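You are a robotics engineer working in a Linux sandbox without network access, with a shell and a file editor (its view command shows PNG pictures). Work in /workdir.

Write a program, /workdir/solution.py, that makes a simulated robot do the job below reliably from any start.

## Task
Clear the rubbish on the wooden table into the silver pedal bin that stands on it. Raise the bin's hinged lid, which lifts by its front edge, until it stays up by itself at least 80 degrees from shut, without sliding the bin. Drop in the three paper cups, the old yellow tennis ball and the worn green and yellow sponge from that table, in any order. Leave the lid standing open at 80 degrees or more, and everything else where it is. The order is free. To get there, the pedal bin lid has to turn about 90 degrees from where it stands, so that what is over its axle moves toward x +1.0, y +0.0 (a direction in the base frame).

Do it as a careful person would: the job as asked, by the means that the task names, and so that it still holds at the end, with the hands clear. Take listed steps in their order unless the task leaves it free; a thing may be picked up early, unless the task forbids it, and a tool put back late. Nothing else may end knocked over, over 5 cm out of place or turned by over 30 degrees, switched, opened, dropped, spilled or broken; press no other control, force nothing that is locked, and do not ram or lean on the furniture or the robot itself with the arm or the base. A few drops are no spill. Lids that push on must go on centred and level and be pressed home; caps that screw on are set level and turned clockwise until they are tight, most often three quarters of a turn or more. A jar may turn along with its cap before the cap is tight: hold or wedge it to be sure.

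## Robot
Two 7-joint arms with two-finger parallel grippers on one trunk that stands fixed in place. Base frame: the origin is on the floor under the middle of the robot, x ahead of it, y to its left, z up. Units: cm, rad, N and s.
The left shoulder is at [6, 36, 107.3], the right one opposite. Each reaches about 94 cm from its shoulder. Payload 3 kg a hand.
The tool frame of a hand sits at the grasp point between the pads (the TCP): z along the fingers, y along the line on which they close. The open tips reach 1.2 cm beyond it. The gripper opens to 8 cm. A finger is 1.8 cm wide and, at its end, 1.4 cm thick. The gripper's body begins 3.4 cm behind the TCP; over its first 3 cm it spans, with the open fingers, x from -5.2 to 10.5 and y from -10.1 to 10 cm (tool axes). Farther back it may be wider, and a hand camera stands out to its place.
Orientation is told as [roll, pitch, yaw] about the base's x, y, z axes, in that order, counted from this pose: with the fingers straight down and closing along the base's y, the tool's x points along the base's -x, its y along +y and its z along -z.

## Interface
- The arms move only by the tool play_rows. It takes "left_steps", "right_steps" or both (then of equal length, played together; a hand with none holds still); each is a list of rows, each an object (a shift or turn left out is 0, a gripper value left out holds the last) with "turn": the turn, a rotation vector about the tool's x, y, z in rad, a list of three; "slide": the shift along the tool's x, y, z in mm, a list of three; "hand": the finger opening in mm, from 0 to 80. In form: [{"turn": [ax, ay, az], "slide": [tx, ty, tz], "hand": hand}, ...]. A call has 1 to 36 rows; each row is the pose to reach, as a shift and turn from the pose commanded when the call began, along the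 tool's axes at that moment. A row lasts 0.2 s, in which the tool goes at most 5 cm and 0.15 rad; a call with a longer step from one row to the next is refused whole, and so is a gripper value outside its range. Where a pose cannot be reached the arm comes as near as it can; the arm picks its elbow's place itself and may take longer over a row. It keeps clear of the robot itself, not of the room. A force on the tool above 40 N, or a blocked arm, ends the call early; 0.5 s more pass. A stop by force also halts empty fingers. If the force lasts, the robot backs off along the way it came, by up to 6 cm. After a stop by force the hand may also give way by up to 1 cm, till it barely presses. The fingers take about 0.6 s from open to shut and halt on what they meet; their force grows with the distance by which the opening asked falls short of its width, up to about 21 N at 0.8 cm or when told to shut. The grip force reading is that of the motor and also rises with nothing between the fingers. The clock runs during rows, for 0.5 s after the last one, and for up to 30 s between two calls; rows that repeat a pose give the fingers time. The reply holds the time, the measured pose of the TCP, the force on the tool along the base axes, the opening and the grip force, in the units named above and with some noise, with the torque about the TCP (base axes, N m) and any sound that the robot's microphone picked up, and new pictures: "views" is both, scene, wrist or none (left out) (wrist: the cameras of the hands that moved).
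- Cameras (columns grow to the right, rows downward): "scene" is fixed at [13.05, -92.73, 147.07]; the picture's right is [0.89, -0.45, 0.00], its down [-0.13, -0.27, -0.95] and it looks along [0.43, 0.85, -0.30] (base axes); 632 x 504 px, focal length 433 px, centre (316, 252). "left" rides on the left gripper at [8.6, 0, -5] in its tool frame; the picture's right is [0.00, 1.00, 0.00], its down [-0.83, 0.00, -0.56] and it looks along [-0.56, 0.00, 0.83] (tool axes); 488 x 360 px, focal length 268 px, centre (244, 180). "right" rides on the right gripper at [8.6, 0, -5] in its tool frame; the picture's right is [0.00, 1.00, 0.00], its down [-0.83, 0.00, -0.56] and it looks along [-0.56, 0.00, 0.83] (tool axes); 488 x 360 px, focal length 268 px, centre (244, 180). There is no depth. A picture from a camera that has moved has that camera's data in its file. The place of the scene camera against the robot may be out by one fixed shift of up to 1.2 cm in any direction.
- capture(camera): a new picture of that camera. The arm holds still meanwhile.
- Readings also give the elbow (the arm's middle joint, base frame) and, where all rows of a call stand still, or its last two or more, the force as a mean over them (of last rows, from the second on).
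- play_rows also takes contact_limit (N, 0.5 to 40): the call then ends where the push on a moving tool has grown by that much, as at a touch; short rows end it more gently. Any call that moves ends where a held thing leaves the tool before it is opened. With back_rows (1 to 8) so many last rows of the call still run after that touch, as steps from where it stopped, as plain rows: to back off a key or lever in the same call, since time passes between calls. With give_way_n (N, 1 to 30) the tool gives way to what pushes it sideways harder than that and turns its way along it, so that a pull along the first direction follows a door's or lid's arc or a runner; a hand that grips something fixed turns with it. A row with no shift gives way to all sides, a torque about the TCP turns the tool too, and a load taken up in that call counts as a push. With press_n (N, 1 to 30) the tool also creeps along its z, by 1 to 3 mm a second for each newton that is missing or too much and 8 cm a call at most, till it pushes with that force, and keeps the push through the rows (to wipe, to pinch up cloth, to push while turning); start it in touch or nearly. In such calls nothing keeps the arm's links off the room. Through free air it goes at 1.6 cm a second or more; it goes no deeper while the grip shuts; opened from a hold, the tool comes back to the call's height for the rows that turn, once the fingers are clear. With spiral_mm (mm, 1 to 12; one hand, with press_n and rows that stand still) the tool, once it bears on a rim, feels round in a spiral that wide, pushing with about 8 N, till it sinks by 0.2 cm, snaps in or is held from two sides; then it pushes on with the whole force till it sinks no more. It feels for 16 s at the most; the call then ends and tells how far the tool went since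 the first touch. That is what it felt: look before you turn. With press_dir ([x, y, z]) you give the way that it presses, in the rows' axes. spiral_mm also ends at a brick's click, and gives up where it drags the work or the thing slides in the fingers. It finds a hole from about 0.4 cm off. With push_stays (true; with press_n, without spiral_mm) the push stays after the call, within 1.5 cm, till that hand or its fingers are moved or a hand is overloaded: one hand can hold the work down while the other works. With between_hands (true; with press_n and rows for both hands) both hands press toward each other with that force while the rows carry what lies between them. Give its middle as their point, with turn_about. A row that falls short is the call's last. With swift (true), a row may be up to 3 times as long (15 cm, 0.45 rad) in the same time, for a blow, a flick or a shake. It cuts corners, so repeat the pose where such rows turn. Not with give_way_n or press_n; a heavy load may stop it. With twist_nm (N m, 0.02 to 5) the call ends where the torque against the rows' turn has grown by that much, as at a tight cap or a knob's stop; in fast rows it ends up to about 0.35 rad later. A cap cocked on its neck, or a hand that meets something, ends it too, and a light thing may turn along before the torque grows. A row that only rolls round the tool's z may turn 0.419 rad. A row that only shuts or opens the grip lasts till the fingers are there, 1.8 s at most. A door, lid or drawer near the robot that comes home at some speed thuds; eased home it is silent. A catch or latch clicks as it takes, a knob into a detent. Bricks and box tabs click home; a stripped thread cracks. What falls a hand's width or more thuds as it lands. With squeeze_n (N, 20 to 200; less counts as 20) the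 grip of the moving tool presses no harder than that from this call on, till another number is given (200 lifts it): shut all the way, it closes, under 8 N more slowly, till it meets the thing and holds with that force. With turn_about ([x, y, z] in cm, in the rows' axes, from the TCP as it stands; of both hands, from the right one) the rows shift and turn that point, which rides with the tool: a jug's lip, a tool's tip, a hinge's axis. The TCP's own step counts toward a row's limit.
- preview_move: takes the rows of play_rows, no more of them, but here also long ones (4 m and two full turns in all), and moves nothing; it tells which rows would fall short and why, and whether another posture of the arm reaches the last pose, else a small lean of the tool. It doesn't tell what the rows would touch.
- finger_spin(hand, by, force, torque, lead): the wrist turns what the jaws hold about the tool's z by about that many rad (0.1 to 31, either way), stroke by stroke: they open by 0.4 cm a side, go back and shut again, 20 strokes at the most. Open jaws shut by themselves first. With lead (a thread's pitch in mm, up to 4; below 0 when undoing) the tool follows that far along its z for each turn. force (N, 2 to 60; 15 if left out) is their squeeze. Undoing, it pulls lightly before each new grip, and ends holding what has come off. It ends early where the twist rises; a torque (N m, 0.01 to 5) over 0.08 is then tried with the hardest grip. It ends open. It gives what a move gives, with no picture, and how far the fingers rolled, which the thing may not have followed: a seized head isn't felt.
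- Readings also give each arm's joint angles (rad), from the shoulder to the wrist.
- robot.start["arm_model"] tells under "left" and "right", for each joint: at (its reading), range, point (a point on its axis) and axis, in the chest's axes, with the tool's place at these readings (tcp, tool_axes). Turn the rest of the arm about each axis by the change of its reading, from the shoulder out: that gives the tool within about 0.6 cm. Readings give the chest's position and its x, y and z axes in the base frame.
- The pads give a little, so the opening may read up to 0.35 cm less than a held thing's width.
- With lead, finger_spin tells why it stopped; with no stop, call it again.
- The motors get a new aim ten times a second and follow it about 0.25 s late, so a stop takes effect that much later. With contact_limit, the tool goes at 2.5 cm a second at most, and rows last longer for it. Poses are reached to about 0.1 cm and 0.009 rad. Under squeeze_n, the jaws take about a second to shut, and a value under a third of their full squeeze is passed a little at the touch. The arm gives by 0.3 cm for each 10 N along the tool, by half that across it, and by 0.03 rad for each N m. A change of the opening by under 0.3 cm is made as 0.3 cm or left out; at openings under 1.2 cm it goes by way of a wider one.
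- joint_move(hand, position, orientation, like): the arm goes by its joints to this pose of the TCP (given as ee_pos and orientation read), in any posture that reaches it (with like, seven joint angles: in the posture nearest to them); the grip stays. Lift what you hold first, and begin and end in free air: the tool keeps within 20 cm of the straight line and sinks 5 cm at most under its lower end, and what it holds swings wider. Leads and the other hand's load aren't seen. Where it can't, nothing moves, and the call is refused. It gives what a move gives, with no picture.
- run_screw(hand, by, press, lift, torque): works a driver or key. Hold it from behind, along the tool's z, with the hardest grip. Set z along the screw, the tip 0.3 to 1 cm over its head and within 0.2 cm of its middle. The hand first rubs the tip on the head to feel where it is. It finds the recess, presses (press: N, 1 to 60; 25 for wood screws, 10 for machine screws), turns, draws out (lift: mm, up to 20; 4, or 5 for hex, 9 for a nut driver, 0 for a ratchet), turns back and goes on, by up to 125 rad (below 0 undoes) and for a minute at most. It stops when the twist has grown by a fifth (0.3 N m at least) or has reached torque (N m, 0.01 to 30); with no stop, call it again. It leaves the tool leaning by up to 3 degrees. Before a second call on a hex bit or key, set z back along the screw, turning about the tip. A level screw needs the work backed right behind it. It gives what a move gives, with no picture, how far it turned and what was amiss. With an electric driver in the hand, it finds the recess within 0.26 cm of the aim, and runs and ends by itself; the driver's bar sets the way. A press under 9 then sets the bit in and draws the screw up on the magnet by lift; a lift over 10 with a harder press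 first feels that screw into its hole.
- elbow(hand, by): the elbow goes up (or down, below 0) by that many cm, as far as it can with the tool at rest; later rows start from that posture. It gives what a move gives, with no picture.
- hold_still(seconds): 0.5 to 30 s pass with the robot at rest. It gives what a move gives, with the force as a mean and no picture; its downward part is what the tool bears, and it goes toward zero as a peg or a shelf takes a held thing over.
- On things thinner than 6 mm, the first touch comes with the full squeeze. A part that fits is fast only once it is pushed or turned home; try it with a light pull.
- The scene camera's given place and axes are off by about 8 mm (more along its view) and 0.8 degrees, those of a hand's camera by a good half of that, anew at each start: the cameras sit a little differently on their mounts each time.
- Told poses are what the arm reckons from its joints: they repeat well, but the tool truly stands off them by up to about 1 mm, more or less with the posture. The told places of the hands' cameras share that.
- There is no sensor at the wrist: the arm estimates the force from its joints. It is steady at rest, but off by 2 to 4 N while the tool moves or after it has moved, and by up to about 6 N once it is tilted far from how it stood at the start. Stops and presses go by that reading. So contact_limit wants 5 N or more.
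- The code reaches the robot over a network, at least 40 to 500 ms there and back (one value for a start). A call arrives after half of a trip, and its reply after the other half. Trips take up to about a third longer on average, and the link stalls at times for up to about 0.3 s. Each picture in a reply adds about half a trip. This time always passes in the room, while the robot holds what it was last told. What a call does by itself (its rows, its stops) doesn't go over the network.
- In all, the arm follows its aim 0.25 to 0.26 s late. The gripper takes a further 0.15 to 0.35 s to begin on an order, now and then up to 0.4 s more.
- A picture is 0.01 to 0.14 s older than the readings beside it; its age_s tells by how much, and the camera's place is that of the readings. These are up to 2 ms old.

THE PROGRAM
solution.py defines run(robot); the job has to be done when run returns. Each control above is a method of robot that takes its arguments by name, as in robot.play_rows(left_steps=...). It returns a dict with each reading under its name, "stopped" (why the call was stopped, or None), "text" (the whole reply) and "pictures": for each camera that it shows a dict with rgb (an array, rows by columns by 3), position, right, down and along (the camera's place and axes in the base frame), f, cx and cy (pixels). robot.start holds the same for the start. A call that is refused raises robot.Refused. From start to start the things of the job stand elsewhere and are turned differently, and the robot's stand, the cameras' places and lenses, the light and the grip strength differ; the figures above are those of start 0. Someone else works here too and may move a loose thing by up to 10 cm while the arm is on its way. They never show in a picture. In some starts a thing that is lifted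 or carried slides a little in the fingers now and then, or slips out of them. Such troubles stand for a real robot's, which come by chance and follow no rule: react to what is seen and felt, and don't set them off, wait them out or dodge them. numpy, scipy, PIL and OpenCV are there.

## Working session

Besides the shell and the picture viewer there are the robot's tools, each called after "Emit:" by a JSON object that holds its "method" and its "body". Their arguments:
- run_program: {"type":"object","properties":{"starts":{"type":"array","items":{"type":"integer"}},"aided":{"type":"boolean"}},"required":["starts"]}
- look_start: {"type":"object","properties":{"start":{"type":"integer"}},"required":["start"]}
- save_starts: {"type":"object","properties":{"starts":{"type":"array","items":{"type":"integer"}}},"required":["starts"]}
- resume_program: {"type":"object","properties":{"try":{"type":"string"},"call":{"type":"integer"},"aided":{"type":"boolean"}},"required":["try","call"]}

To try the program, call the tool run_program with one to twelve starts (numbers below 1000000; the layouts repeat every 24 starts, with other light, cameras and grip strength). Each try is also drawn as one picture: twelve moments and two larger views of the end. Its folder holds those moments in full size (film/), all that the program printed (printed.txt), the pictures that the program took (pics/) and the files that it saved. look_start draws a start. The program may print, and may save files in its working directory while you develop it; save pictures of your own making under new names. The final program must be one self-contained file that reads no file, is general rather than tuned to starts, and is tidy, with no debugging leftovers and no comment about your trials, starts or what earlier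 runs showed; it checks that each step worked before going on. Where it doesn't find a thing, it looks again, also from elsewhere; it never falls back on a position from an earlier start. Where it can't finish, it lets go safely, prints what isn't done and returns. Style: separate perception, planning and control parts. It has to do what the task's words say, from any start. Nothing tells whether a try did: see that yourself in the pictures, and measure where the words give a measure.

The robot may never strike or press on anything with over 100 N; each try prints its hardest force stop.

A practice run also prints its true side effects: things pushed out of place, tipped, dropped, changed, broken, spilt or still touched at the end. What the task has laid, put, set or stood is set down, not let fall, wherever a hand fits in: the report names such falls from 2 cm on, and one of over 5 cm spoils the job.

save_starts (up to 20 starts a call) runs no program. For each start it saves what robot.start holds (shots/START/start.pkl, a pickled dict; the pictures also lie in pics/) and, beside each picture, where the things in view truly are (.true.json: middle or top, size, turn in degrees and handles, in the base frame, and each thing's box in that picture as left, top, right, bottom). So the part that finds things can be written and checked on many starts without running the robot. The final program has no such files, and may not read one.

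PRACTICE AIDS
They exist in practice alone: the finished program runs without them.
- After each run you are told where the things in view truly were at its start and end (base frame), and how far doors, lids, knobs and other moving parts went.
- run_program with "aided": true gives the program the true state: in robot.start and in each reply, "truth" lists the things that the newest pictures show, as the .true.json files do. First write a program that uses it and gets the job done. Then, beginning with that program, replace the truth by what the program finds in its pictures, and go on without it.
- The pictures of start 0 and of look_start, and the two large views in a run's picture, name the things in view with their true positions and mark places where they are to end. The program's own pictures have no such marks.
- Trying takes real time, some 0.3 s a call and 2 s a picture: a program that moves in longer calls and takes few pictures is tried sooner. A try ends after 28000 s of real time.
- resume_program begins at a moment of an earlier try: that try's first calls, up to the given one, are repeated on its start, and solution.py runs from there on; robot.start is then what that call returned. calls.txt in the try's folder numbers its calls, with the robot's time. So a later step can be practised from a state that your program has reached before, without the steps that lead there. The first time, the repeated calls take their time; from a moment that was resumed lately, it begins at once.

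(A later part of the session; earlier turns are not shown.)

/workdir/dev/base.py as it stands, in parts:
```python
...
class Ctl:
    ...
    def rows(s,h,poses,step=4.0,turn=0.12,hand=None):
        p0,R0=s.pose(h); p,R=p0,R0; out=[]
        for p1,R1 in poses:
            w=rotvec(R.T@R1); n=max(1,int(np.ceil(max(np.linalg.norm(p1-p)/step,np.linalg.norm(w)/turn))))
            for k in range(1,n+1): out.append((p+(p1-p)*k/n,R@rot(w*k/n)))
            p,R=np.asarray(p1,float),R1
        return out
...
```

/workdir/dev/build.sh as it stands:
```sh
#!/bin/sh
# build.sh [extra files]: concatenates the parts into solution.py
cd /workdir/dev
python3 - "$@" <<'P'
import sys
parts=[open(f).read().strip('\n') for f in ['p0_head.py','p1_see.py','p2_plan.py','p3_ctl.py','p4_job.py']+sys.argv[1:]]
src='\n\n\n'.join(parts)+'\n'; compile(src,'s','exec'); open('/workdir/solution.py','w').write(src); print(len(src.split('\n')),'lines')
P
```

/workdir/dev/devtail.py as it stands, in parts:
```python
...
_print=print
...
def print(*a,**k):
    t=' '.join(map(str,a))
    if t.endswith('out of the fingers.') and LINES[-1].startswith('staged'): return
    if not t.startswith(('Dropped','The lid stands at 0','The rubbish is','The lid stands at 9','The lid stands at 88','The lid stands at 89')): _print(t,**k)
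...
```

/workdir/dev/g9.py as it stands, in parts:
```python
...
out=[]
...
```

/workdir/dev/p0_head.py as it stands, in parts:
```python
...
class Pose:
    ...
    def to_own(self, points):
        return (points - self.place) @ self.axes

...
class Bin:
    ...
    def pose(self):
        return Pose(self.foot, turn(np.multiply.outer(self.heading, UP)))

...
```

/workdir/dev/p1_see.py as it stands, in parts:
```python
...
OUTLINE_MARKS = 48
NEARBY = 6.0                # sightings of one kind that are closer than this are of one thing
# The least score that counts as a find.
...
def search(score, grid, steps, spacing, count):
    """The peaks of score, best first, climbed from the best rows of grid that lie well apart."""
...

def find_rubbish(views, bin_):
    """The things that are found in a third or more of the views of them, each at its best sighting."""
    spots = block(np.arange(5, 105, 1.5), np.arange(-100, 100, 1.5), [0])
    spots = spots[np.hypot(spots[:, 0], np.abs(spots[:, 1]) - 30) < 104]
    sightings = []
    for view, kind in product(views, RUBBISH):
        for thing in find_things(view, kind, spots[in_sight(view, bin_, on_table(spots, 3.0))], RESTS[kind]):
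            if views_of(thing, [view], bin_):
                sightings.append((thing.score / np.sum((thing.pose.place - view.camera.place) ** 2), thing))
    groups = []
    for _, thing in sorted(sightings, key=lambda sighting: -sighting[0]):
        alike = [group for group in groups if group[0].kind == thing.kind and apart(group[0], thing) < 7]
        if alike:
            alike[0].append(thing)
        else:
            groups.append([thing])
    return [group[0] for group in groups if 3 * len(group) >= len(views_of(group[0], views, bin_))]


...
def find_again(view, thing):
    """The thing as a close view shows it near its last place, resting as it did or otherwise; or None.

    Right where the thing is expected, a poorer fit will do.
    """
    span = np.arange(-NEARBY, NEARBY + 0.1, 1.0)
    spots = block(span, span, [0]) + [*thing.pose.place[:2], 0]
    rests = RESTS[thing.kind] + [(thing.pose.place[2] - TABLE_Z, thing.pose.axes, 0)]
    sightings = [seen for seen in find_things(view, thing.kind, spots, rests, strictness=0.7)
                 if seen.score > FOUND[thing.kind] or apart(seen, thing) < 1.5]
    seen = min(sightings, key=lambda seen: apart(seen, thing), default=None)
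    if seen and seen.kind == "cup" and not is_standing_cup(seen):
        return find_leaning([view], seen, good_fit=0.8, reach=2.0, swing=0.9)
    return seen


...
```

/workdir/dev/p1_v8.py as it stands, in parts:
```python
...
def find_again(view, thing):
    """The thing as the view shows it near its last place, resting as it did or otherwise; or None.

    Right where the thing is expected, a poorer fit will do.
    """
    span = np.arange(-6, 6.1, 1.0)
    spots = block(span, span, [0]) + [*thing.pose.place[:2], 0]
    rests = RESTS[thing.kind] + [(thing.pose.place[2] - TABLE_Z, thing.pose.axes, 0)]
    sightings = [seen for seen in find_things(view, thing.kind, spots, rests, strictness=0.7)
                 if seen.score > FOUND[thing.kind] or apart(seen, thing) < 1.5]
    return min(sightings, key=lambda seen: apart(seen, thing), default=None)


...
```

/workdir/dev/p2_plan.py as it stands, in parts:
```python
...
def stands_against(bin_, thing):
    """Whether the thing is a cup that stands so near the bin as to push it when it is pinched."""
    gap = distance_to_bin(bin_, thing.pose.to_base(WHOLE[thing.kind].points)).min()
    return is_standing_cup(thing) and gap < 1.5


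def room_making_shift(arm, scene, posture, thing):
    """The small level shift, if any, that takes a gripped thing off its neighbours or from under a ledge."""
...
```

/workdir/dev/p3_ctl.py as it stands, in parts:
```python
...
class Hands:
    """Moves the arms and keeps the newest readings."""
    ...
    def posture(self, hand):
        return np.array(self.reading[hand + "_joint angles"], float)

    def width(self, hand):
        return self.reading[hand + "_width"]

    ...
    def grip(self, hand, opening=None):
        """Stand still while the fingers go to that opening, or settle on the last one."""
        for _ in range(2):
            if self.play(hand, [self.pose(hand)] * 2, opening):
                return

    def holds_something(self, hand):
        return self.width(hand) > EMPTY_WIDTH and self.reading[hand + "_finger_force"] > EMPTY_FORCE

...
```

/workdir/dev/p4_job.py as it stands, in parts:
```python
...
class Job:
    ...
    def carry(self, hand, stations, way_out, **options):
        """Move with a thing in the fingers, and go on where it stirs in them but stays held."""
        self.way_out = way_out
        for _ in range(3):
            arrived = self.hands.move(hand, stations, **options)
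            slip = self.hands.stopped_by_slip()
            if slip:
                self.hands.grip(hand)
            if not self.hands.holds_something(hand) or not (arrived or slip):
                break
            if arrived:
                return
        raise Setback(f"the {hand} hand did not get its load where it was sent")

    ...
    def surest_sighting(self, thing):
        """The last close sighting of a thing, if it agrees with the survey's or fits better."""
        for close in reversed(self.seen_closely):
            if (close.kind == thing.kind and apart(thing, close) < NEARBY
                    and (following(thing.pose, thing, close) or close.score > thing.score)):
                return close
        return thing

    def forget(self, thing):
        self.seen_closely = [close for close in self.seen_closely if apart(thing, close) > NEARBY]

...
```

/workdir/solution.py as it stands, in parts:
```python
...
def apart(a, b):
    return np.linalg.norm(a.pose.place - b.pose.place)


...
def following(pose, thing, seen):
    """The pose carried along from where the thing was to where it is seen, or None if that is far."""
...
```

```bash
cd /workdir/runs; python3 - <<'E'
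import glob,re,os
for f in sorted(glob.glob('*/lines.txt')):
    d=os.path.dirname(f)
    if not os.path.exists(d+'/rd.txt') or d<'035': continue
    rd={int(l.split()[0]):l for l in open(d+'/rd.txt') if l.strip()}
    for l in open(f):
        m=re.match(r'cup (\[.*?\]) up(\S+) .* (left|right) c(\S+) n(\d+) tilt(\d+) o8.0',l)
        if not m: continue
        n=int(m[5]); h='L' if m[3]=='left' else 'R'; out=[]
        for k in range(n+1,n+11):
            if k not in rd: break
            mm=re.search(h+r' \[(.*?)\] w(\S+) f(\S+)',rd[k]); z=float(mm[1].split()[2])
            out.append('%s/%s%s'%(mm[2],mm[3],'T@%.0f'%z if 'thud' in rd[k] else ''))
            if 'thud' in rd[k] or float(mm[2])>7.9: break
        print(d,'up',m[2],'tilt',m[6],rd[n+1].split()[3],' '.join(out))
E
```

```text
035_start176 up 0.1 tilt 22 61.04 6.19/4.0 6.17/3.9 6.17/3.7 6.17/4.2 6.17/3.5 6.17/3.3 7.98/0.0
035_start192 up 0.1 tilt 22 61.04 6.15/3.7 6.14/4.4 6.14/3.6 6.14/4.1 6.14/3.8 6.14/3.8 8.00/0.0T@114
035_start192 up 0.1 tilt 10 61.17 6.13/3.2 6.11/3.4 6.11/3.1 6.11/2.8 6.11/3.0 6.11/2.2 6.11/3.0 6.11/3.2 8.00/0.1T@115
035_start194 up 0.1 tilt 20 61.04 5.56/15.8 6.16/2.8 6.16/2.1 6.16/2.7 6.16/2.1 6.16/2.9 6.16/2.0 7.96/0.0T@114
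035_start194 up 0.1 tilt 20 64.57 5.92/16.2 6.52/3.5 5.84/12.9 6.44/0.0T@93
035_start196 up -1.0 tilt 10 59.58 6.07/3.6 6.07/4.0 6.07/3.6 6.07/3.8 6.07/4.1 6.07/3.8 7.97/0.1T@114
035_start196 up 0.1 tilt 22 61.04 6.19/3.5 6.19/3.8 6.19/3.5 6.19/3.6 6.19/3.4 6.19/3.5 7.99/0.0
035_start200 up 0.1 tilt 0 64.58 6.47/4.1 6.47/3.3 6.47/3.3 6.47/3.2 6.47/3.1 6.47/3.3 8.00/0.0T@114
035_start200 up 0.1 tilt 14 61.17 6.16/3.4 6.16/3.4 6.16/2.9 6.16/2.9 6.16/2.9 6.16/3.0 7.96/0.1T@114
035_start200 up 0.1 tilt 14 57.74 5.81/1.0 5.81/2.7 5.81/2.5 5.81/2.5 5.81/2.6 5.81/2.4 5.81/2.5 8.00/0.2
035_start202 up 0.1 tilt 20 61.04 6.24/4.3 6.24/4.2 6.24/4.2 6.24/3.8 6.24/3.4 6.24/3.6 7.99/0.1T@114
035_start202 up 0.1 tilt 20 61.04 6.24/4.8 6.24/3.8 6.24/4.0 6.24/3.8 6.24/4.0 6.24/4.1 7.99/0.1T@114
035_start203 up -1.0 tilt 0 59.66 6.08/4.2 6.08/4.3 6.05/2.6 6.05/3.7 5.98/0.1 5.98/0.1 5.98/0.0 5.98/0.1 7.99/0.0
035_start203 up 0.1 tilt 14 61.19 6.19/4.0 6.19/3.6 6.19/3.7 6.19/3.7 6.16/2.5 6.16/2.6 6.16/3.0 6.16/2.8 7.96/0.1T@114
035_start208 up 0.1 tilt 14 61.17 6.20/3.3 6.17/3.4 6.20/3.8 6.20/3.3 6.20/3.7 6.17/3.3 8.00/0.1T@114
035_start208 up 0.1 tilt 10 61.40 6.20/3.8 6.17/2.7 6.17/2.8 6.17/2.2 6.17/2.7 6.17/2.5 6.17/2.6 6.17/2.2 7.97/0.0T@114
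035_start208 up 0.1 tilt 22 61.04 6.17/4.2 6.17/4.6 6.17/3.7 6.14/3.3 6.14/2.5 6.14/2.8 6.14/2.8 6.14/2.4 8.00/0.1
036_start194 up 0.1 tilt 14 61.17 5.60/16.5 5.64/17.9 6.12/0.1T@93
036_start194 up 0.1 tilt 22 61.04 5.92/5.6 5.92/6.0 5.92/6.0 5.92/5.4 6.24/0.0 6.24/0.1 6.24/0.0 8.00/0.1
036_start194 up 0.1 tilt 10 61.17 5.56/14.9 6.16/2.4 5.48/12.2 6.16/2.5 6.16/2.2 6.16/2.0 6.16/2.5 6.16/2.4 6.16/2.6 7.96/0.0T@114
036_start194 up 0.1 tilt 20 64.71 5.92/15.9 6.24/27.7 6.44/0.0 6.44/0.0 6.44/0.1 7.96/0.0
036_start194 up 0.1 tilt 14 57.74 5.20/13.4 5.84/2.4 5.76/0.0 5.76/0.0 5.76/0.1 7.96/0.1
036_start194 up 0.1 tilt 22 57.75 5.68/5.9 5.68/5.7 5.68/6.0 5.68/6.1 5.68/5.4 5.68/6.1 5.68/6.1 8.00/0.1
036_start195 up -1.0 tilt 0 59.66 5.47/16.9 5.97/1.7 5.93/0.1T@98
036_start195 up -0.4 tilt 22 61.13 5.97/4.1 5.93/3.7 5.93/3.1 5.93/3.1 5.93/3.5 5.93/3.4 5.93/2.8 8.02/0.0T@114
036_start195 up 0.1 tilt 14 61.20 5.97/5.5 5.97/4.8 5.97/5.0 5.97/4.9 5.97/4.7 5.97/5.2 5.97/4.8 8.02/0.1T@114
036_start195 up -1.0 tilt 10 59.58 5.89/3.8 5.97/5.0 5.97/5.8 5.97/5.2 5.97/5.0 5.97/5.3 5.97/4.7 7.94/0.0T@114
036_start197 up 0.1 tilt 10 61.17 6.19/2.9 6.19/3.2 6.19/3.3 6.19/3.7 6.19/3.0 6.19/3.4 7.97/0.1T@115
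036_start199 up 0.1 tilt 20 61.04 6.18/3.4 6.08/3.5 6.08/3.8 6.08/3.8 6.08/3.9 6.08/3.5 6.08/3.6 6.08/3.6 7.98/0.0
036_start199 up 0.1 tilt 10 64.51 5.80/14.3 6.47/2.4 6.47/2.4 6.47/2.6 6.46/2.7 6.46/1.6 6.46/2.6 6.46/2.7 6.46/2.2 7.96/0.1T@114
037_start199 up 0.1 tilt 10 64.58 6.31/5.1 6.32/6.0 6.32/6.3 6.32/5.7 6.32/6.2 6.31/6.4 6.31/6.0 8.00/0.1
037_start204 up -1.0 tilt 0 59.66 6.03/4.3 6.01/4.4 6.01/4.7 6.01/4.2 6.01/4.4 6.01/4.6 8.00/0.0T@114
037_start207 up 0.1 tilt 0 64.58 6.37/23.6 6.17/17.8 6.53/2.6 6.53/2.7 6.53/2.4 6.53/2.4 6.53/2.7 7.99/0.1T@114
038_start206 up -1.0 tilt 10 59.58 5.33/15.4 5.98/2.8 5.98/2.7 5.98/2.7 5.98/2.4 5.98/2.5 5.98/3.0 7.97/0.0
039_start211 up 0.1 tilt 14 61.17 6.19/3.6 6.15/2.7 6.15/3.5 6.15/3.2 6.15/2.3 6.15/2.5 6.15/2.6 6.15/2.7 7.96/0.2T@114
039_start216 up 0.1 tilt 22 61.04 6.15/4.0 6.14/3.8 6.14/3.5 6.14/3.8 6.14/4.5 6.14/4.4 8.00/0.0T@115
039_start217 up 0.1 tilt 0 64.58 6.41/6.2 6.00/13.2 6.53/3.9 6.55/3.6 6.35/2.8 6.44/0.0T@119
039_start217 up 0.1 tilt 10 64.22 6.47/2.5 6.47/2.2 6.53/4.5 6.53/4.1 6.53/3.8 6.53/4.3 6.44/2.5 6.50/2.9 8.00/0.1T@114
039_start218 up 0.1 tilt 10 61.17 6.20/4.0 6.20/4.2 6.18/3.3 6.18/3.1 6.16/2.7 6.16/2.8 7.96/0.1T@114
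039_start218 up 0.1 tilt 14 61.11 5.54/15.0 5.46/12.3 6.16/3.1 6.16/2.8 6.16/2.6 6.16/2.3 6.16/2.5 7.96/0.0
039_start222 up 0.1 tilt 10 61.17 6.18/3.9 6.18/3.8 6.18/3.0 6.18/2.7 6.18/3.0 6.18/3.1 7.99/0.2T@114
039_start229 up 0.1 tilt 22 57.75 5.89/4.9 5.33/11.1 5.80/0.0 5.80/0.0 5.80/0.1 8.00/0.1
039_start229 up -1.0 tilt 0 59.66 5.98/6.0 5.59/12.0 6.04/3.4 6.04/3.6 6.04/3.1 6.04/3.7 6.04/3.6 6.04/3.7 8.00/0.1T@114
048_start22 up 0.1 tilt 28 57.52 5.86/4.3 5.85/4.3 5.85/3.7 5.85/3.5 5.85/3.9 5.85/3.9 8.00/0.0
055_start863 up 0.1 tilt 10 61.47 6.23/4.3 6.20/3.2 6.20/3.7 6.20/3.4 6.18/2.7 6.18/2.6 6.18/2.6 6.18/2.8 7.99/0.0T@114
056_start836 up 0.5 tilt 28 64.76 5.85/13.7 6.48/1.5 6.48/1.1 6.44/0.1T@94
056_start836 up 0.1 tilt 23 57.70 5.30/19.2 5.83/2.6 5.83/2.7 5.81/2.2 5.83/2.1 5.83/2.1 5.83/2.2 5.83/2.8 8.00/0.0T@114
```

```bash
cd /workdir/runs; cat > ../dev/st1.py <<'E'
import glob,re,os,sys,numpy as np
R=[]
for f in sorted(glob.glob('/workdir/runs/*/lines.txt')):
    d=os.path.dirname(f); nm=d.split('/')[-1]
    if not os.path.exists(d+'/rd.txt') or nm[:3] not in sys.argv[1].split(','): continue
    rd={int(l.split()[0]):l for l in open(d+'/rd.txt') if l.strip()}
    for l in open(f):
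        m=re.match(r'cup (\[.*?\]) up(\S+) .* (left|right) c(\S+) n(\d+) tilt(\d+) o4.5',l)
        if not m or m[2]!='1.0': continue
        n=int(m[5]); h='L' if m[3]=='left' else 'R'; rows=[]
        for k in range(n,n+14):
            if k not in rd: break
            mm=re.search(h+r' \[(.*?)\] w(\S+) f(\S+)',rd[k]); p=np.array(mm[1].split(),float)
            rows.append((p,float(mm[2]),float(mm[3]),'thud' in rd[k]))
            if k>n+1 and (rows[-1][1]>4 or rows[-1][1]<.05): break
        g=next((i for i,r in enumerate(rows) if r[1]<1),None)
        if g is None: continue
        shift=np.linalg.norm((rows[g+1][0]-rows[g][0])[:2])>1.2 and rows[g+1][0][2]<90
        R.append((nm,m[1],int(m[6]),rows[0][0][2],rows[g][0][2]-rows[0][0][2],rows[g][1],shift,rows[-1][1]<.05,[r[1] for r in rows[g:]],rows[-1][0][2]))
print(len(R),sum(r[7] for r in R))
for s in (False,True): print('shift',s,sum(r[6]==s for r in R),sum(r[6]==s and r[7] for r in R))
for lo,hi in ((0,.25),(.25,.3),(.3,.35),(.35,.4),(.4,.45),(.45,.5),(.5,1)): print('w',lo,hi,sum(lo<=r[5]<hi for r in R),sum(lo<=r[5]<hi and r[7] for r in R))
for r in R:
    if r[7]: print(r[0],r[1],'tilt',r[2],'z%.1f +%.1f'%r[3:5],'shift' if r[6] else '',r[8],r[9])
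E
python3 ../dev/st1.py 042,043,045,048,050,052,054,055
```

```text
195 8
shift False 178 4
shift True 17 4
w 0 0.25 0 0
w 0.25 0.3 3 1
w 0.3 0.35 8 0
w 0.35 0.4 10 0
w 0.4 0.45 24 0
w 0.45 0.5 41 2
w 0.5 1 109 5
048_start22 [ 63.4 -36.8] tilt 21 z85.2 +0.1  [0.49, 0.47, 0.47, 0.0] 125.0
052_start807 [ 58.1 -29.6] tilt 11 z85.2 +0.2  [0.62, 0.0] 95.0
052_start807 [ 81.1 -25.9] tilt 5 z85.1 +0.8  [0.52, 0.0] 97.3
054_start814 [ 63.4 -36.6] tilt 40 z85.3 +0.1 shift [0.48, 0.48, 0.46, 0.46, 0.0] 123.6
054_start822 [55.7 40.2] tilt 5 z85.1 +0.3  [0.66, 0.0] 94.9
055_start836 [ 64.5 -53.4] tilt 11 z85.1 +0.3 shift [0.29, 0.32, 0.27, 0.0] 124.6
055_start838 [ 63.5 -36.9] tilt 21 z85.3 +0.0 shift [0.51, 0.48, 0.48, 0.48, 0.0] 125.7
055_start863 [57.2 33.1] tilt 11 z85.1 +0.2 shift [0.68, 0.46, 0.42, 0.0] 115.8
```

```bash
cd /workdir/dev; python3 - <<'E'
s=open('p4_job.py').read()
old='''            if slip:
                self.hands.grip(hand)
'''
new='''            if slip or not self.hands.holds_something(hand):
                self.hands.grip(hand)
'''
assert old in s
open('p4_job.py','w').write(s.replace(old,new))
E
cat > inhand.py <<'E'
# ---- dev: where the held cup truly is in the tool's axes
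WATCH=[None]
def _probe(hands,hand,tag):
    if not WATCH[0]: return
    rep=hands.robot.capture(camera=hand); tp=hands.pose(hand)
    c=[tp.to_own(np.array(t['centre'])) for t in rep.get('truth') or [] if 'cup' in t['name']]
    c=min(c,key=np.linalg.norm) if c else None
    _print('    ',tag,hands.robot.n,tp.place.round(1),'w%.2f'%hands.width(hand),None if c is None else c.round(2))
_take=Job.take
def take(self,route,scene,thing,grasp):
    sh=room_making_shift(self.arms[route.hand],scene,self.hands.posture(route.hand),thing)
    WATCH[0]=thing.kind=='cup'
    if WATCH[0]: _print('cup',thing.pose.place.round(1),'shift',sh.round(1),'in tool',(sh@grasp.axes).round(1),'first',stands_against(self.bin,thing))
    _probe(self.hands,route.hand,'before'); return _take(self,route,scene,thing,grasp)
Job.take=take
_hm=Hands.move
def hm(self,hand,*a,**k):
    r=_hm(self,hand,*a,**k)
    if self.width(hand)<1: _probe(self,hand,'moved')
    return r
Hands.move=hm
_hg=Hands.grip
def hg(self,hand,opening=None):
    _hg(self,hand,opening)
    if opening: WATCH[0]=None if opening>2 else WATCH[0]
    _probe(self,hand,'grip')
Hands.grip=hg
_wd=Job.withdraw
def wd(self,hand): WATCH[0]=None; _wd(self,hand)
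Job.withdraw=wd
E
./build.sh devtail.py inhand.py
```

```text
1530 lines
```

Emit:
{"method": "run_program", "body": {"starts": [838,836,814], "aided": true}}

```text
start 838: the program ran to its end; ended at 450 s after 218 calls; force stops 0; side effects: none; picture: runs/057_start838/film.png
truly, at the start (base frame, cm): pedal bin lid middle [69.9, -5.0, 112.3], turned to -0.0 degrees (shut 0.0, open 94.0); paper cup middle [57.5, -25.0, 81.6], turned 180.0 degrees; pedal bin middle [70.0, -5.0, 93.2], turned -90.0 degrees; paper cup middle [59.5, 20.7, 81.6], turned -16.0 degrees; paper cup middle [63.5, -36.7, 81.6], turned -4.0 degrees; tennis ball middle [86.4, 15.9, 79.3], turned 91.0 degrees; sponge middle [41.0, 31.6, 77.6]
truly, at the end (base frame, cm): pedal bin lid middle [83.9, -5.0, 123.5], turned to 90.0 degrees (shut 0.0, open 94.0); pedal bin middle [70.0, -5.0, 93.2], turned -90.0 degrees
truly, parts that move: pedal bin lid turns from 0 (shut) to 94 (open) degrees: -0 at the start, -0 to 90 on the way, 90 at the end; pedal turns from 0 (shut) to 6 (open) degrees: -0 at the start, -0 to -0 on the way, -0 at the end; table box left latch turns from 0 (shut) to 150 (open) degrees: 148 at the start, 148 to 148 on the way, 148 at the end; table box carry handle turns from 0 (shut) to 92 (open) degrees: -0 at the start, -0 to -0 on the way, -0 at the end; table box right latch turns from 0 (shut) to 150 (open) degrees: 148 at the start, 148 to 148 on the way, 148 at the end
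cup [ 57.5 -25.   81.6] shift [0. 0. 0.] in tool [0. 0. 0.] first False
     before 73 [ 53.4 -23.8  85.1] w4.51 [ 0.06 -4.58  3.09]
     grip 75 [ 53.5 -23.8  85.3] w0.60 [ 0.07 -4.12  3.32]
     moved 77 [ 53.4 -24.   97.9] w0.32 [ 0.06 -3.44  3.97]
     moved 79 [ 53.  -25.3 124.5] w0.30 [ 0.03 -3.44  4.05]
     moved 81 [ 56.3  -8.4 124.9] w0.32 [ 0.06 -3.48  4.03]
     moved 83 [ 64.3  -4.6 114. ] w0.32 [ 0.06 -3.46  3.96]
     moved 85 [ 64.3  -4.6 113.8] w0.32 [ 0.04 -3.48  3.98]
cup [59.5 20.7 81.6] shift [0. 0. 0.] in tool [0. 0. 0.] first False
     before 101 [58.4 16.7 85.1] w4.51 [-0.57 -4.46  3.09]
     grip 103 [58.5 16.9 85.5] w0.53 [-0.46 -3.89  3.44]
     moved 105 [58.5 16.6 97.8] w0.30 [-0.6  -3.34  4.02]
     moved 107 [ 45.4   5.5 124.4] w0.30 [-0.7  -3.41  4.01]
     moved 109 [ 58.7 -12.9 124.9] w0.30 [-0.64 -3.34  3.95]
     moved 111 [ 66.8  -8.9 113.9] w0.30 [-0.65 -3.42  3.95]
     moved 113 [ 66.8  -9.  114. ] w0.30 [-0.68 -3.33  4.  ]
cup [ 63.4 -36.8  81.6] shift [0. 2. 0.] in tool [ 1.7  1.  -0.5] first False
     before 129 [ 67.2 -34.9  85.2] w4.44 [ 1.35 -4.36  2.9 ]
     grip 131 [ 67.2 -34.9  85.4] w0.71 [ 1.06 -4.1   3.23]
     moved 133 [ 67.2 -33.   86. ] w0.53 [ 0.97 -3.68  3.63]
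     moved 135 [ 67.1 -33.   97.8] w0.46 [ 1.1  -3.43  3.83]
   [136 play_rows] stopped in row 5 (right hand): the held thing left the tool; the commanded pose is now the  ['cup [ 63.4 -36.8] up1.0 s0.72/0.62 d0.8 right c2.1 n128 tilt21 o4.5']
     moved 137 [ 65.3 -34.2 112.7] w0.00 [10.21 -4.35 28.77]
     grip 139 [ 65.3 -34.1 112.7] w0.00 [10.46 -3.85 29.05]
     grip 141 [ 65.3 -34.1 112.7] w0.00 [10.46 -3.85 29.05]
Setback: the cup slipped out of the fingers.
cup [ 64.5 -34.7  81.6] shift [-1.   1.7  0. ] in tool [ 1.9 -0.5 -0.4] first False
     before 190 [ 68.6 -33.7  85.1] w4.51 [ 0.77 -4.53  3.08]
     grip 192 [ 68.6 -33.7  85.3] w0.74 [ 0.5  -4.14  3.3 ]
     moved 194 [ 67.7 -32.1  86. ] w0.53 [ 0.09 -3.71  3.65]
     moved 196 [ 67.4 -32.   97.7] w0.46 [ 0.2  -3.52  3.95]
     moved 198 [ 63.8 -34.1 124.5] w0.46 [ 0.22 -3.44  3.91]
     moved 200 [ 62.8  -5.9 126.1] w0.44 [ 0.21 -3.46  3.93]
     moved 202 [ 70.8  -2.1 114.6] w0.44 [ 0.18 -3.45  3.93]
     moved 204 [ 70.9  -2.  114.6] w0.44 [ 0.25 -3.44  3.93]

start 836: the program ran to its end; ended at 543 s after 248 calls; force stops 0; side effects: none; picture: runs/057_start836/film.png
truly, at the start (base frame, cm): pedal bin lid middle [59.9, -25.0, 112.3], turned to -0.0 degrees (shut 0.0, open 94.0); paper cup middle [45.3, -44.9, 81.6], turned 72.0 degrees; pedal bin middle [60.0, -25.0, 93.2], turned -90.0 degrees; paper cup middle [69.4, 3.6, 81.6], turned -13.0 degrees; paper cup middle [64.5, -53.5, 81.6], turned 92.0 degrees; tennis ball middle [85.8, -3.3, 79.3], turned -149.0 degrees; sponge middle [36.1, 9.4, 77.6]
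truly, at the end (base frame, cm): pedal bin lid middle [73.6, -25.0, 123.5], turned to 88.6 degrees (shut 0.0, open 94.0); paper cup middle [65.2, -19.5, 84.2], turned 115.0 degrees; pedal bin middle [60.0, -25.0, 93.2], turned -90.0 degrees
truly, parts that move: pedal bin lid turns from 0 (shut) to 94 (open) degrees: -0 at the start, -0 to 88.6 on the way, 88.6 at the end; pedal turns from 0 (shut) to 6 (open) degrees: -0 at the start, -0 to -0 on the way, -0 at the end; table box left latch turns from 0 (shut) to 150 (open) degrees: 148 at the start, 148 to 148 on the way, 148 at the end; table box carry handle turns from 0 (shut) to 92 (open) degrees: -0 at the start, -0 to -0 on the way, -0 at the end
n tool [0. 0. 0.] first False
     before 72 [ 49.5 -44.9  85.1] w4.50 [-0.    4.51  3.16]
     grip 74 [ 49.4 -44.9  85.3] w0.67 [0.01 4.05 3.31]
     moved 76 [ 49.3 -44.9  97.9] w0.42 [-0.03  3.42  3.94]
     moved 78 [ 47.5 -49.2 124.5] w0.42 [-0.03  3.45  4.03]
     moved 80 [ 52.1 -24.9 126.3] w0.40 [0.04 3.43 3.97]
     moved 82 [ 61.  -23.2 114.8] w0.40 [-0.02  3.44  3.96]
     moved 84 [ 61.  -23.2 114.8] w0.40 [-0.    3.46  3.98]
   cup [ 64.4 -53.3] up1.0 s0.78/0.47 d0.9 right c6.5 n100 tilt11 o4.5
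cup [ 64.4 -53.3  81.6] shift [-1.   1.7  0. ] in tool [ 1.7 -1.  -0.4] first False
     before 101 [ 60.3 -53.5  85.1] w4.50 [0.67 3.85 3.76]
     grip 103 [ 60.4 -53.5  85.2] w0.29 [0.61 3.57 3.84]
     moved 105 [ 59.3 -51.8  85.7] w0.27 [0.59 3.43 3.96]
     moved 107 [ 59.3 -51.7  98. ] w0.27 [0.57 3.45 3.9 ]
     moved 109 [ 60.8 -54.3 124.5] w0.27 [0.61 3.41 3.96]
     moved 111 [ 46.1 -28.4 125.4] w0.27 [0.67 3.44 3.88]
     moved 113 [ 54.9 -26.8 114.1] w0.29 [0.55 3.4  3.9 ]
     moved 115 [ 54.8 -26.7 114.1] w0.29 [0.56 3.41 3.93]
cup [69.4  3.6 81.6] shift [0. 0. 0.] in tool [0. 0. 0.] first False
     before 131 [65.8  1.5 85.1] w4.46 [-0.05 -4.44  3.12]
     grip 133 [66.1  1.6 85.6] w0.49 [-0.02 -3.86  3.6 ]
   [134 play_rows] stopped in row 7 (right hand): the held thing left the tool; the commanded pose is now the  ['cup [69.4  3.6] up1.0 s0.75/0.82 d0.5 right c0.5 n130 tilt5 o4.5']
     moved 135 [65.8  1.5 97.6] w0.00 [ 0.23 -2.33 15.85]
     grip 137 [65.8  1.5 97.6] w0.00 [ 0.23 -2.33 15.84]
     grip 139 [65.8  1.5 97.6] w0.00 [ 0.23 -2.33 15.84]
Setback: the cup slipped out of the fingers.
cup [66.3  1.7 81.6] shift [0. 0. 0.] in tool [0. 0. 0.] first False
     before 167 [62.6  3.8 85. ] w4.50 [-0.09 -4.58  3.09]
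     grip 169 [62.9  3.7 85.4] w0.63 [ 0.03 -3.99  3.34]
     moved 171 [62.7  3.7 97.8] w0.42 [ 0.07 -3.47  3.91]
   [172 play_rows] stopped in row 4 (right hand): the held thing left the tool; the commanded pose is now the  ['cup [66.3  1.7] up1.0 s0.80/0.85 d0.1 right c0.5 n166 tilt5 o4.5']
     moved 173 [ 59.4   2.7 106.5] w0.00 [-5.83  1.84 27.17]
     grip 175 [ 59.4   2.7 106.5] w0.00 [-5.83  1.84 27.18]
     grip 177 [ 59.4   2.7 106.5] w0.00 [-5.83  1.84 27.18]
Setback: the cup slipped out of the fingers.
   cup [58.1 10.3] up0.1 s0.79/0.86 d0.7 right c4.4 n204 tilt20 o8.0
cup [58.1 10.3 79.7] shift [-0. -2.  0.] in tool [ 1.6  1.1 -0.6] first False
     before 205 [60.   7.5 79.5] w7.98 [-2.96  0.09  0.92]

start 814: the program ran to its end; ended at 438 s after 203 calls; force stops 0; side effects: none; picture: runs/057_start814/film.png
truly, at the start (base frame, cm): pedal bin lid middle [69.9, -5.0, 112.3], turned to -0.0 degrees (shut 0.0, open 94.0); paper cup middle [57.5, -25.0, 81.6], turned -180.0 degrees; pedal bin middle [70.0, -5.0, 93.2], turned -90.0 degrees; paper cup middle [59.5, 20.7, 81.6], turned -16.0 degrees; paper cup middle [63.5, -36.7, 81.6], turned -4.0 degrees; tennis ball middle [86.4, 15.9, 79.3], turned 91.0 degrees; sponge middle [41.0, 31.6, 77.6]
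truly, at the end (base frame, cm): pedal bin lid middle [83.8, -5.0, 123.5], turned to 89.4 degrees (shut 0.0, open 94.0); pedal bin middle [70.0, -5.0, 93.2], turned -90.0 degrees
truly, parts that move: pedal bin lid turns from 0 (shut) to 94 (open) degrees: -0 at the start, -0 to 89.4 on the way, 89.4 at the end; pedal turns from 0 (shut) to 6 (open) degrees: -0 at the start, -0 to -0 on the way, -0 at the end; table box left latch turns from 0 (shut) to 150 (open) degrees: 148 at the start, 148 to 148 on the way, 148 at the end; table box carry handle turns from 0 (shut) to 92 (open) degrees: -0 at the start, -0 to -0 on the way, -0 at the end; table box right latch turns from 0 (shut) to 150 (open) degrees: 148 at the start, 148 to 148 on the way, 148 at the end
Setback: the cup is not where it was seen before.
cup [ 56.5 -20.   81.6] shift [0. 0. 0.] in tool [0. 0. 0.] first False
     before 98 [ 52.9 -17.7  85. ] w4.50 [ 0.73 -4.46  2.99]
     grip 100 [ 53.1 -17.8  85.4] w0.56 [ 0.44 -3.98  3.32]
     moved 102 [ 52.9 -17.8  97.8] w0.40 [ 0.71 -3.45  3.92]
     moved 104 [ 48.5 -20.8 124.5] w0.40 [ 0.7  -3.49  3.85]
     moved 106 [ 56.7  -6.5 125.1] w0.40 [ 0.69 -3.4   3.95]
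     moved 108 [ 64.8  -2.7 113.8] w0.40 [ 0.64 -3.46  3.91]
     moved 110 [ 64.7  -2.6 113.8] w0.40 [ 0.72 -3.46  3.93]
cup [59.5 20.9 81.6] shift [0. 0. 0.] in tool [0. 0. 0.] first False
     before 126 [58.5 16.7 85.1] w4.50 [-0.64 -4.41  3.12]
     grip 128 [58.7 17.  86. ] w0.34 [-0.62 -3.58  3.73]
     moved 130 [58.6 16.8 97.3] w0.28 [-0.69 -3.44  3.95]
     moved 132 [ 45.2   5.7 124.5] w0.28 [-0.5  -3.45  3.95]
     moved 134 [ 58.5 -13.  124.8] w0.26 [-0.36 -3.45  3.89]
     moved 136 [ 66.6  -9.  114. ] w0.26 [-0.45 -3.42  4.  ]
     moved 138 [ 66.5  -9.1 113.9] w0.26 [-0.33 -3.46  3.93]
cup [ 63.3 -36.8  81.6] shift [0. 2. 0.] in tool [ 1.7  1.  -0.5] first False
     before 154 [ 67.1 -34.9  85.1] w4.50 [ 1.3  -4.32  2.9 ]
     grip 156 [ 67.  -34.9  85.4] w0.68 [ 1.05 -4.08  3.25]
     moved 158 [ 67.2 -33.1  86. ] w0.48 [ 1.07 -3.71  3.62]
     moved 160 [ 66.9 -32.9  97.8] w0.42 [ 1.24 -3.45  3.85]
     moved 162 [ 63.9 -35.  124.6] w0.42 [ 1.29 -3.39  3.85]
     moved 164 [ 63.   -6.3 126. ] w0.42 [ 1.23 -3.38  3.81]
     moved 166 [ 71.2  -2.5 114.7] w0.40 [ 1.   -3.39  3.9 ]
     moved 168 [ 71.2  -2.4 114.6] w0.40 [ 1.01 -3.39  3.89]
```

```bash
cd /workdir/dev; python3 - <<'E'
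s=open('p1_see.py').read()
s=s.replace("NEARBY = 6.0 ","NEARBY = 7.0 ").replace("np.arange(-NEARBY, NEARBY + 0.1, 1.0)","np.arange(-6, 6.1, 1.0)")
old="        alike = [group for group in groups if group[0].kind == thing.kind and apart(group[0], thing) < 7]\n"
assert old in s
s=s.replace(old,"        alike = [group for group in groups if are_one(group[0], thing)]\n")
s=s.replace('''def find_rubbish(''','''def are_one(a, b):
    return a.kind == b.kind and apart(a, b) < NEARBY


def find_rubbish(''')
open('p1_see.py','w').write(s)
s=open('p4_job.py').read()
old='''            if (close.kind == thing.kind and apart(thing, close) < NEARBY
                    and (following(thing.pose, thing, close) or close.score > thing.score)):
'''
assert old in s
s=s.replace(old,'''            if are_one(thing, close) and (following(thing.pose, thing, close) or close.score > thing.score):
''')
s=s.replace("if apart(thing, close) > NEARBY]","if not are_one(thing, close)]")
open('p4_job.py','w').write(s)
E
./build.sh; awk 'length>110' ../solution.py; ./build.sh devtail.py
```

```text
1447 lines
1501 lines
```

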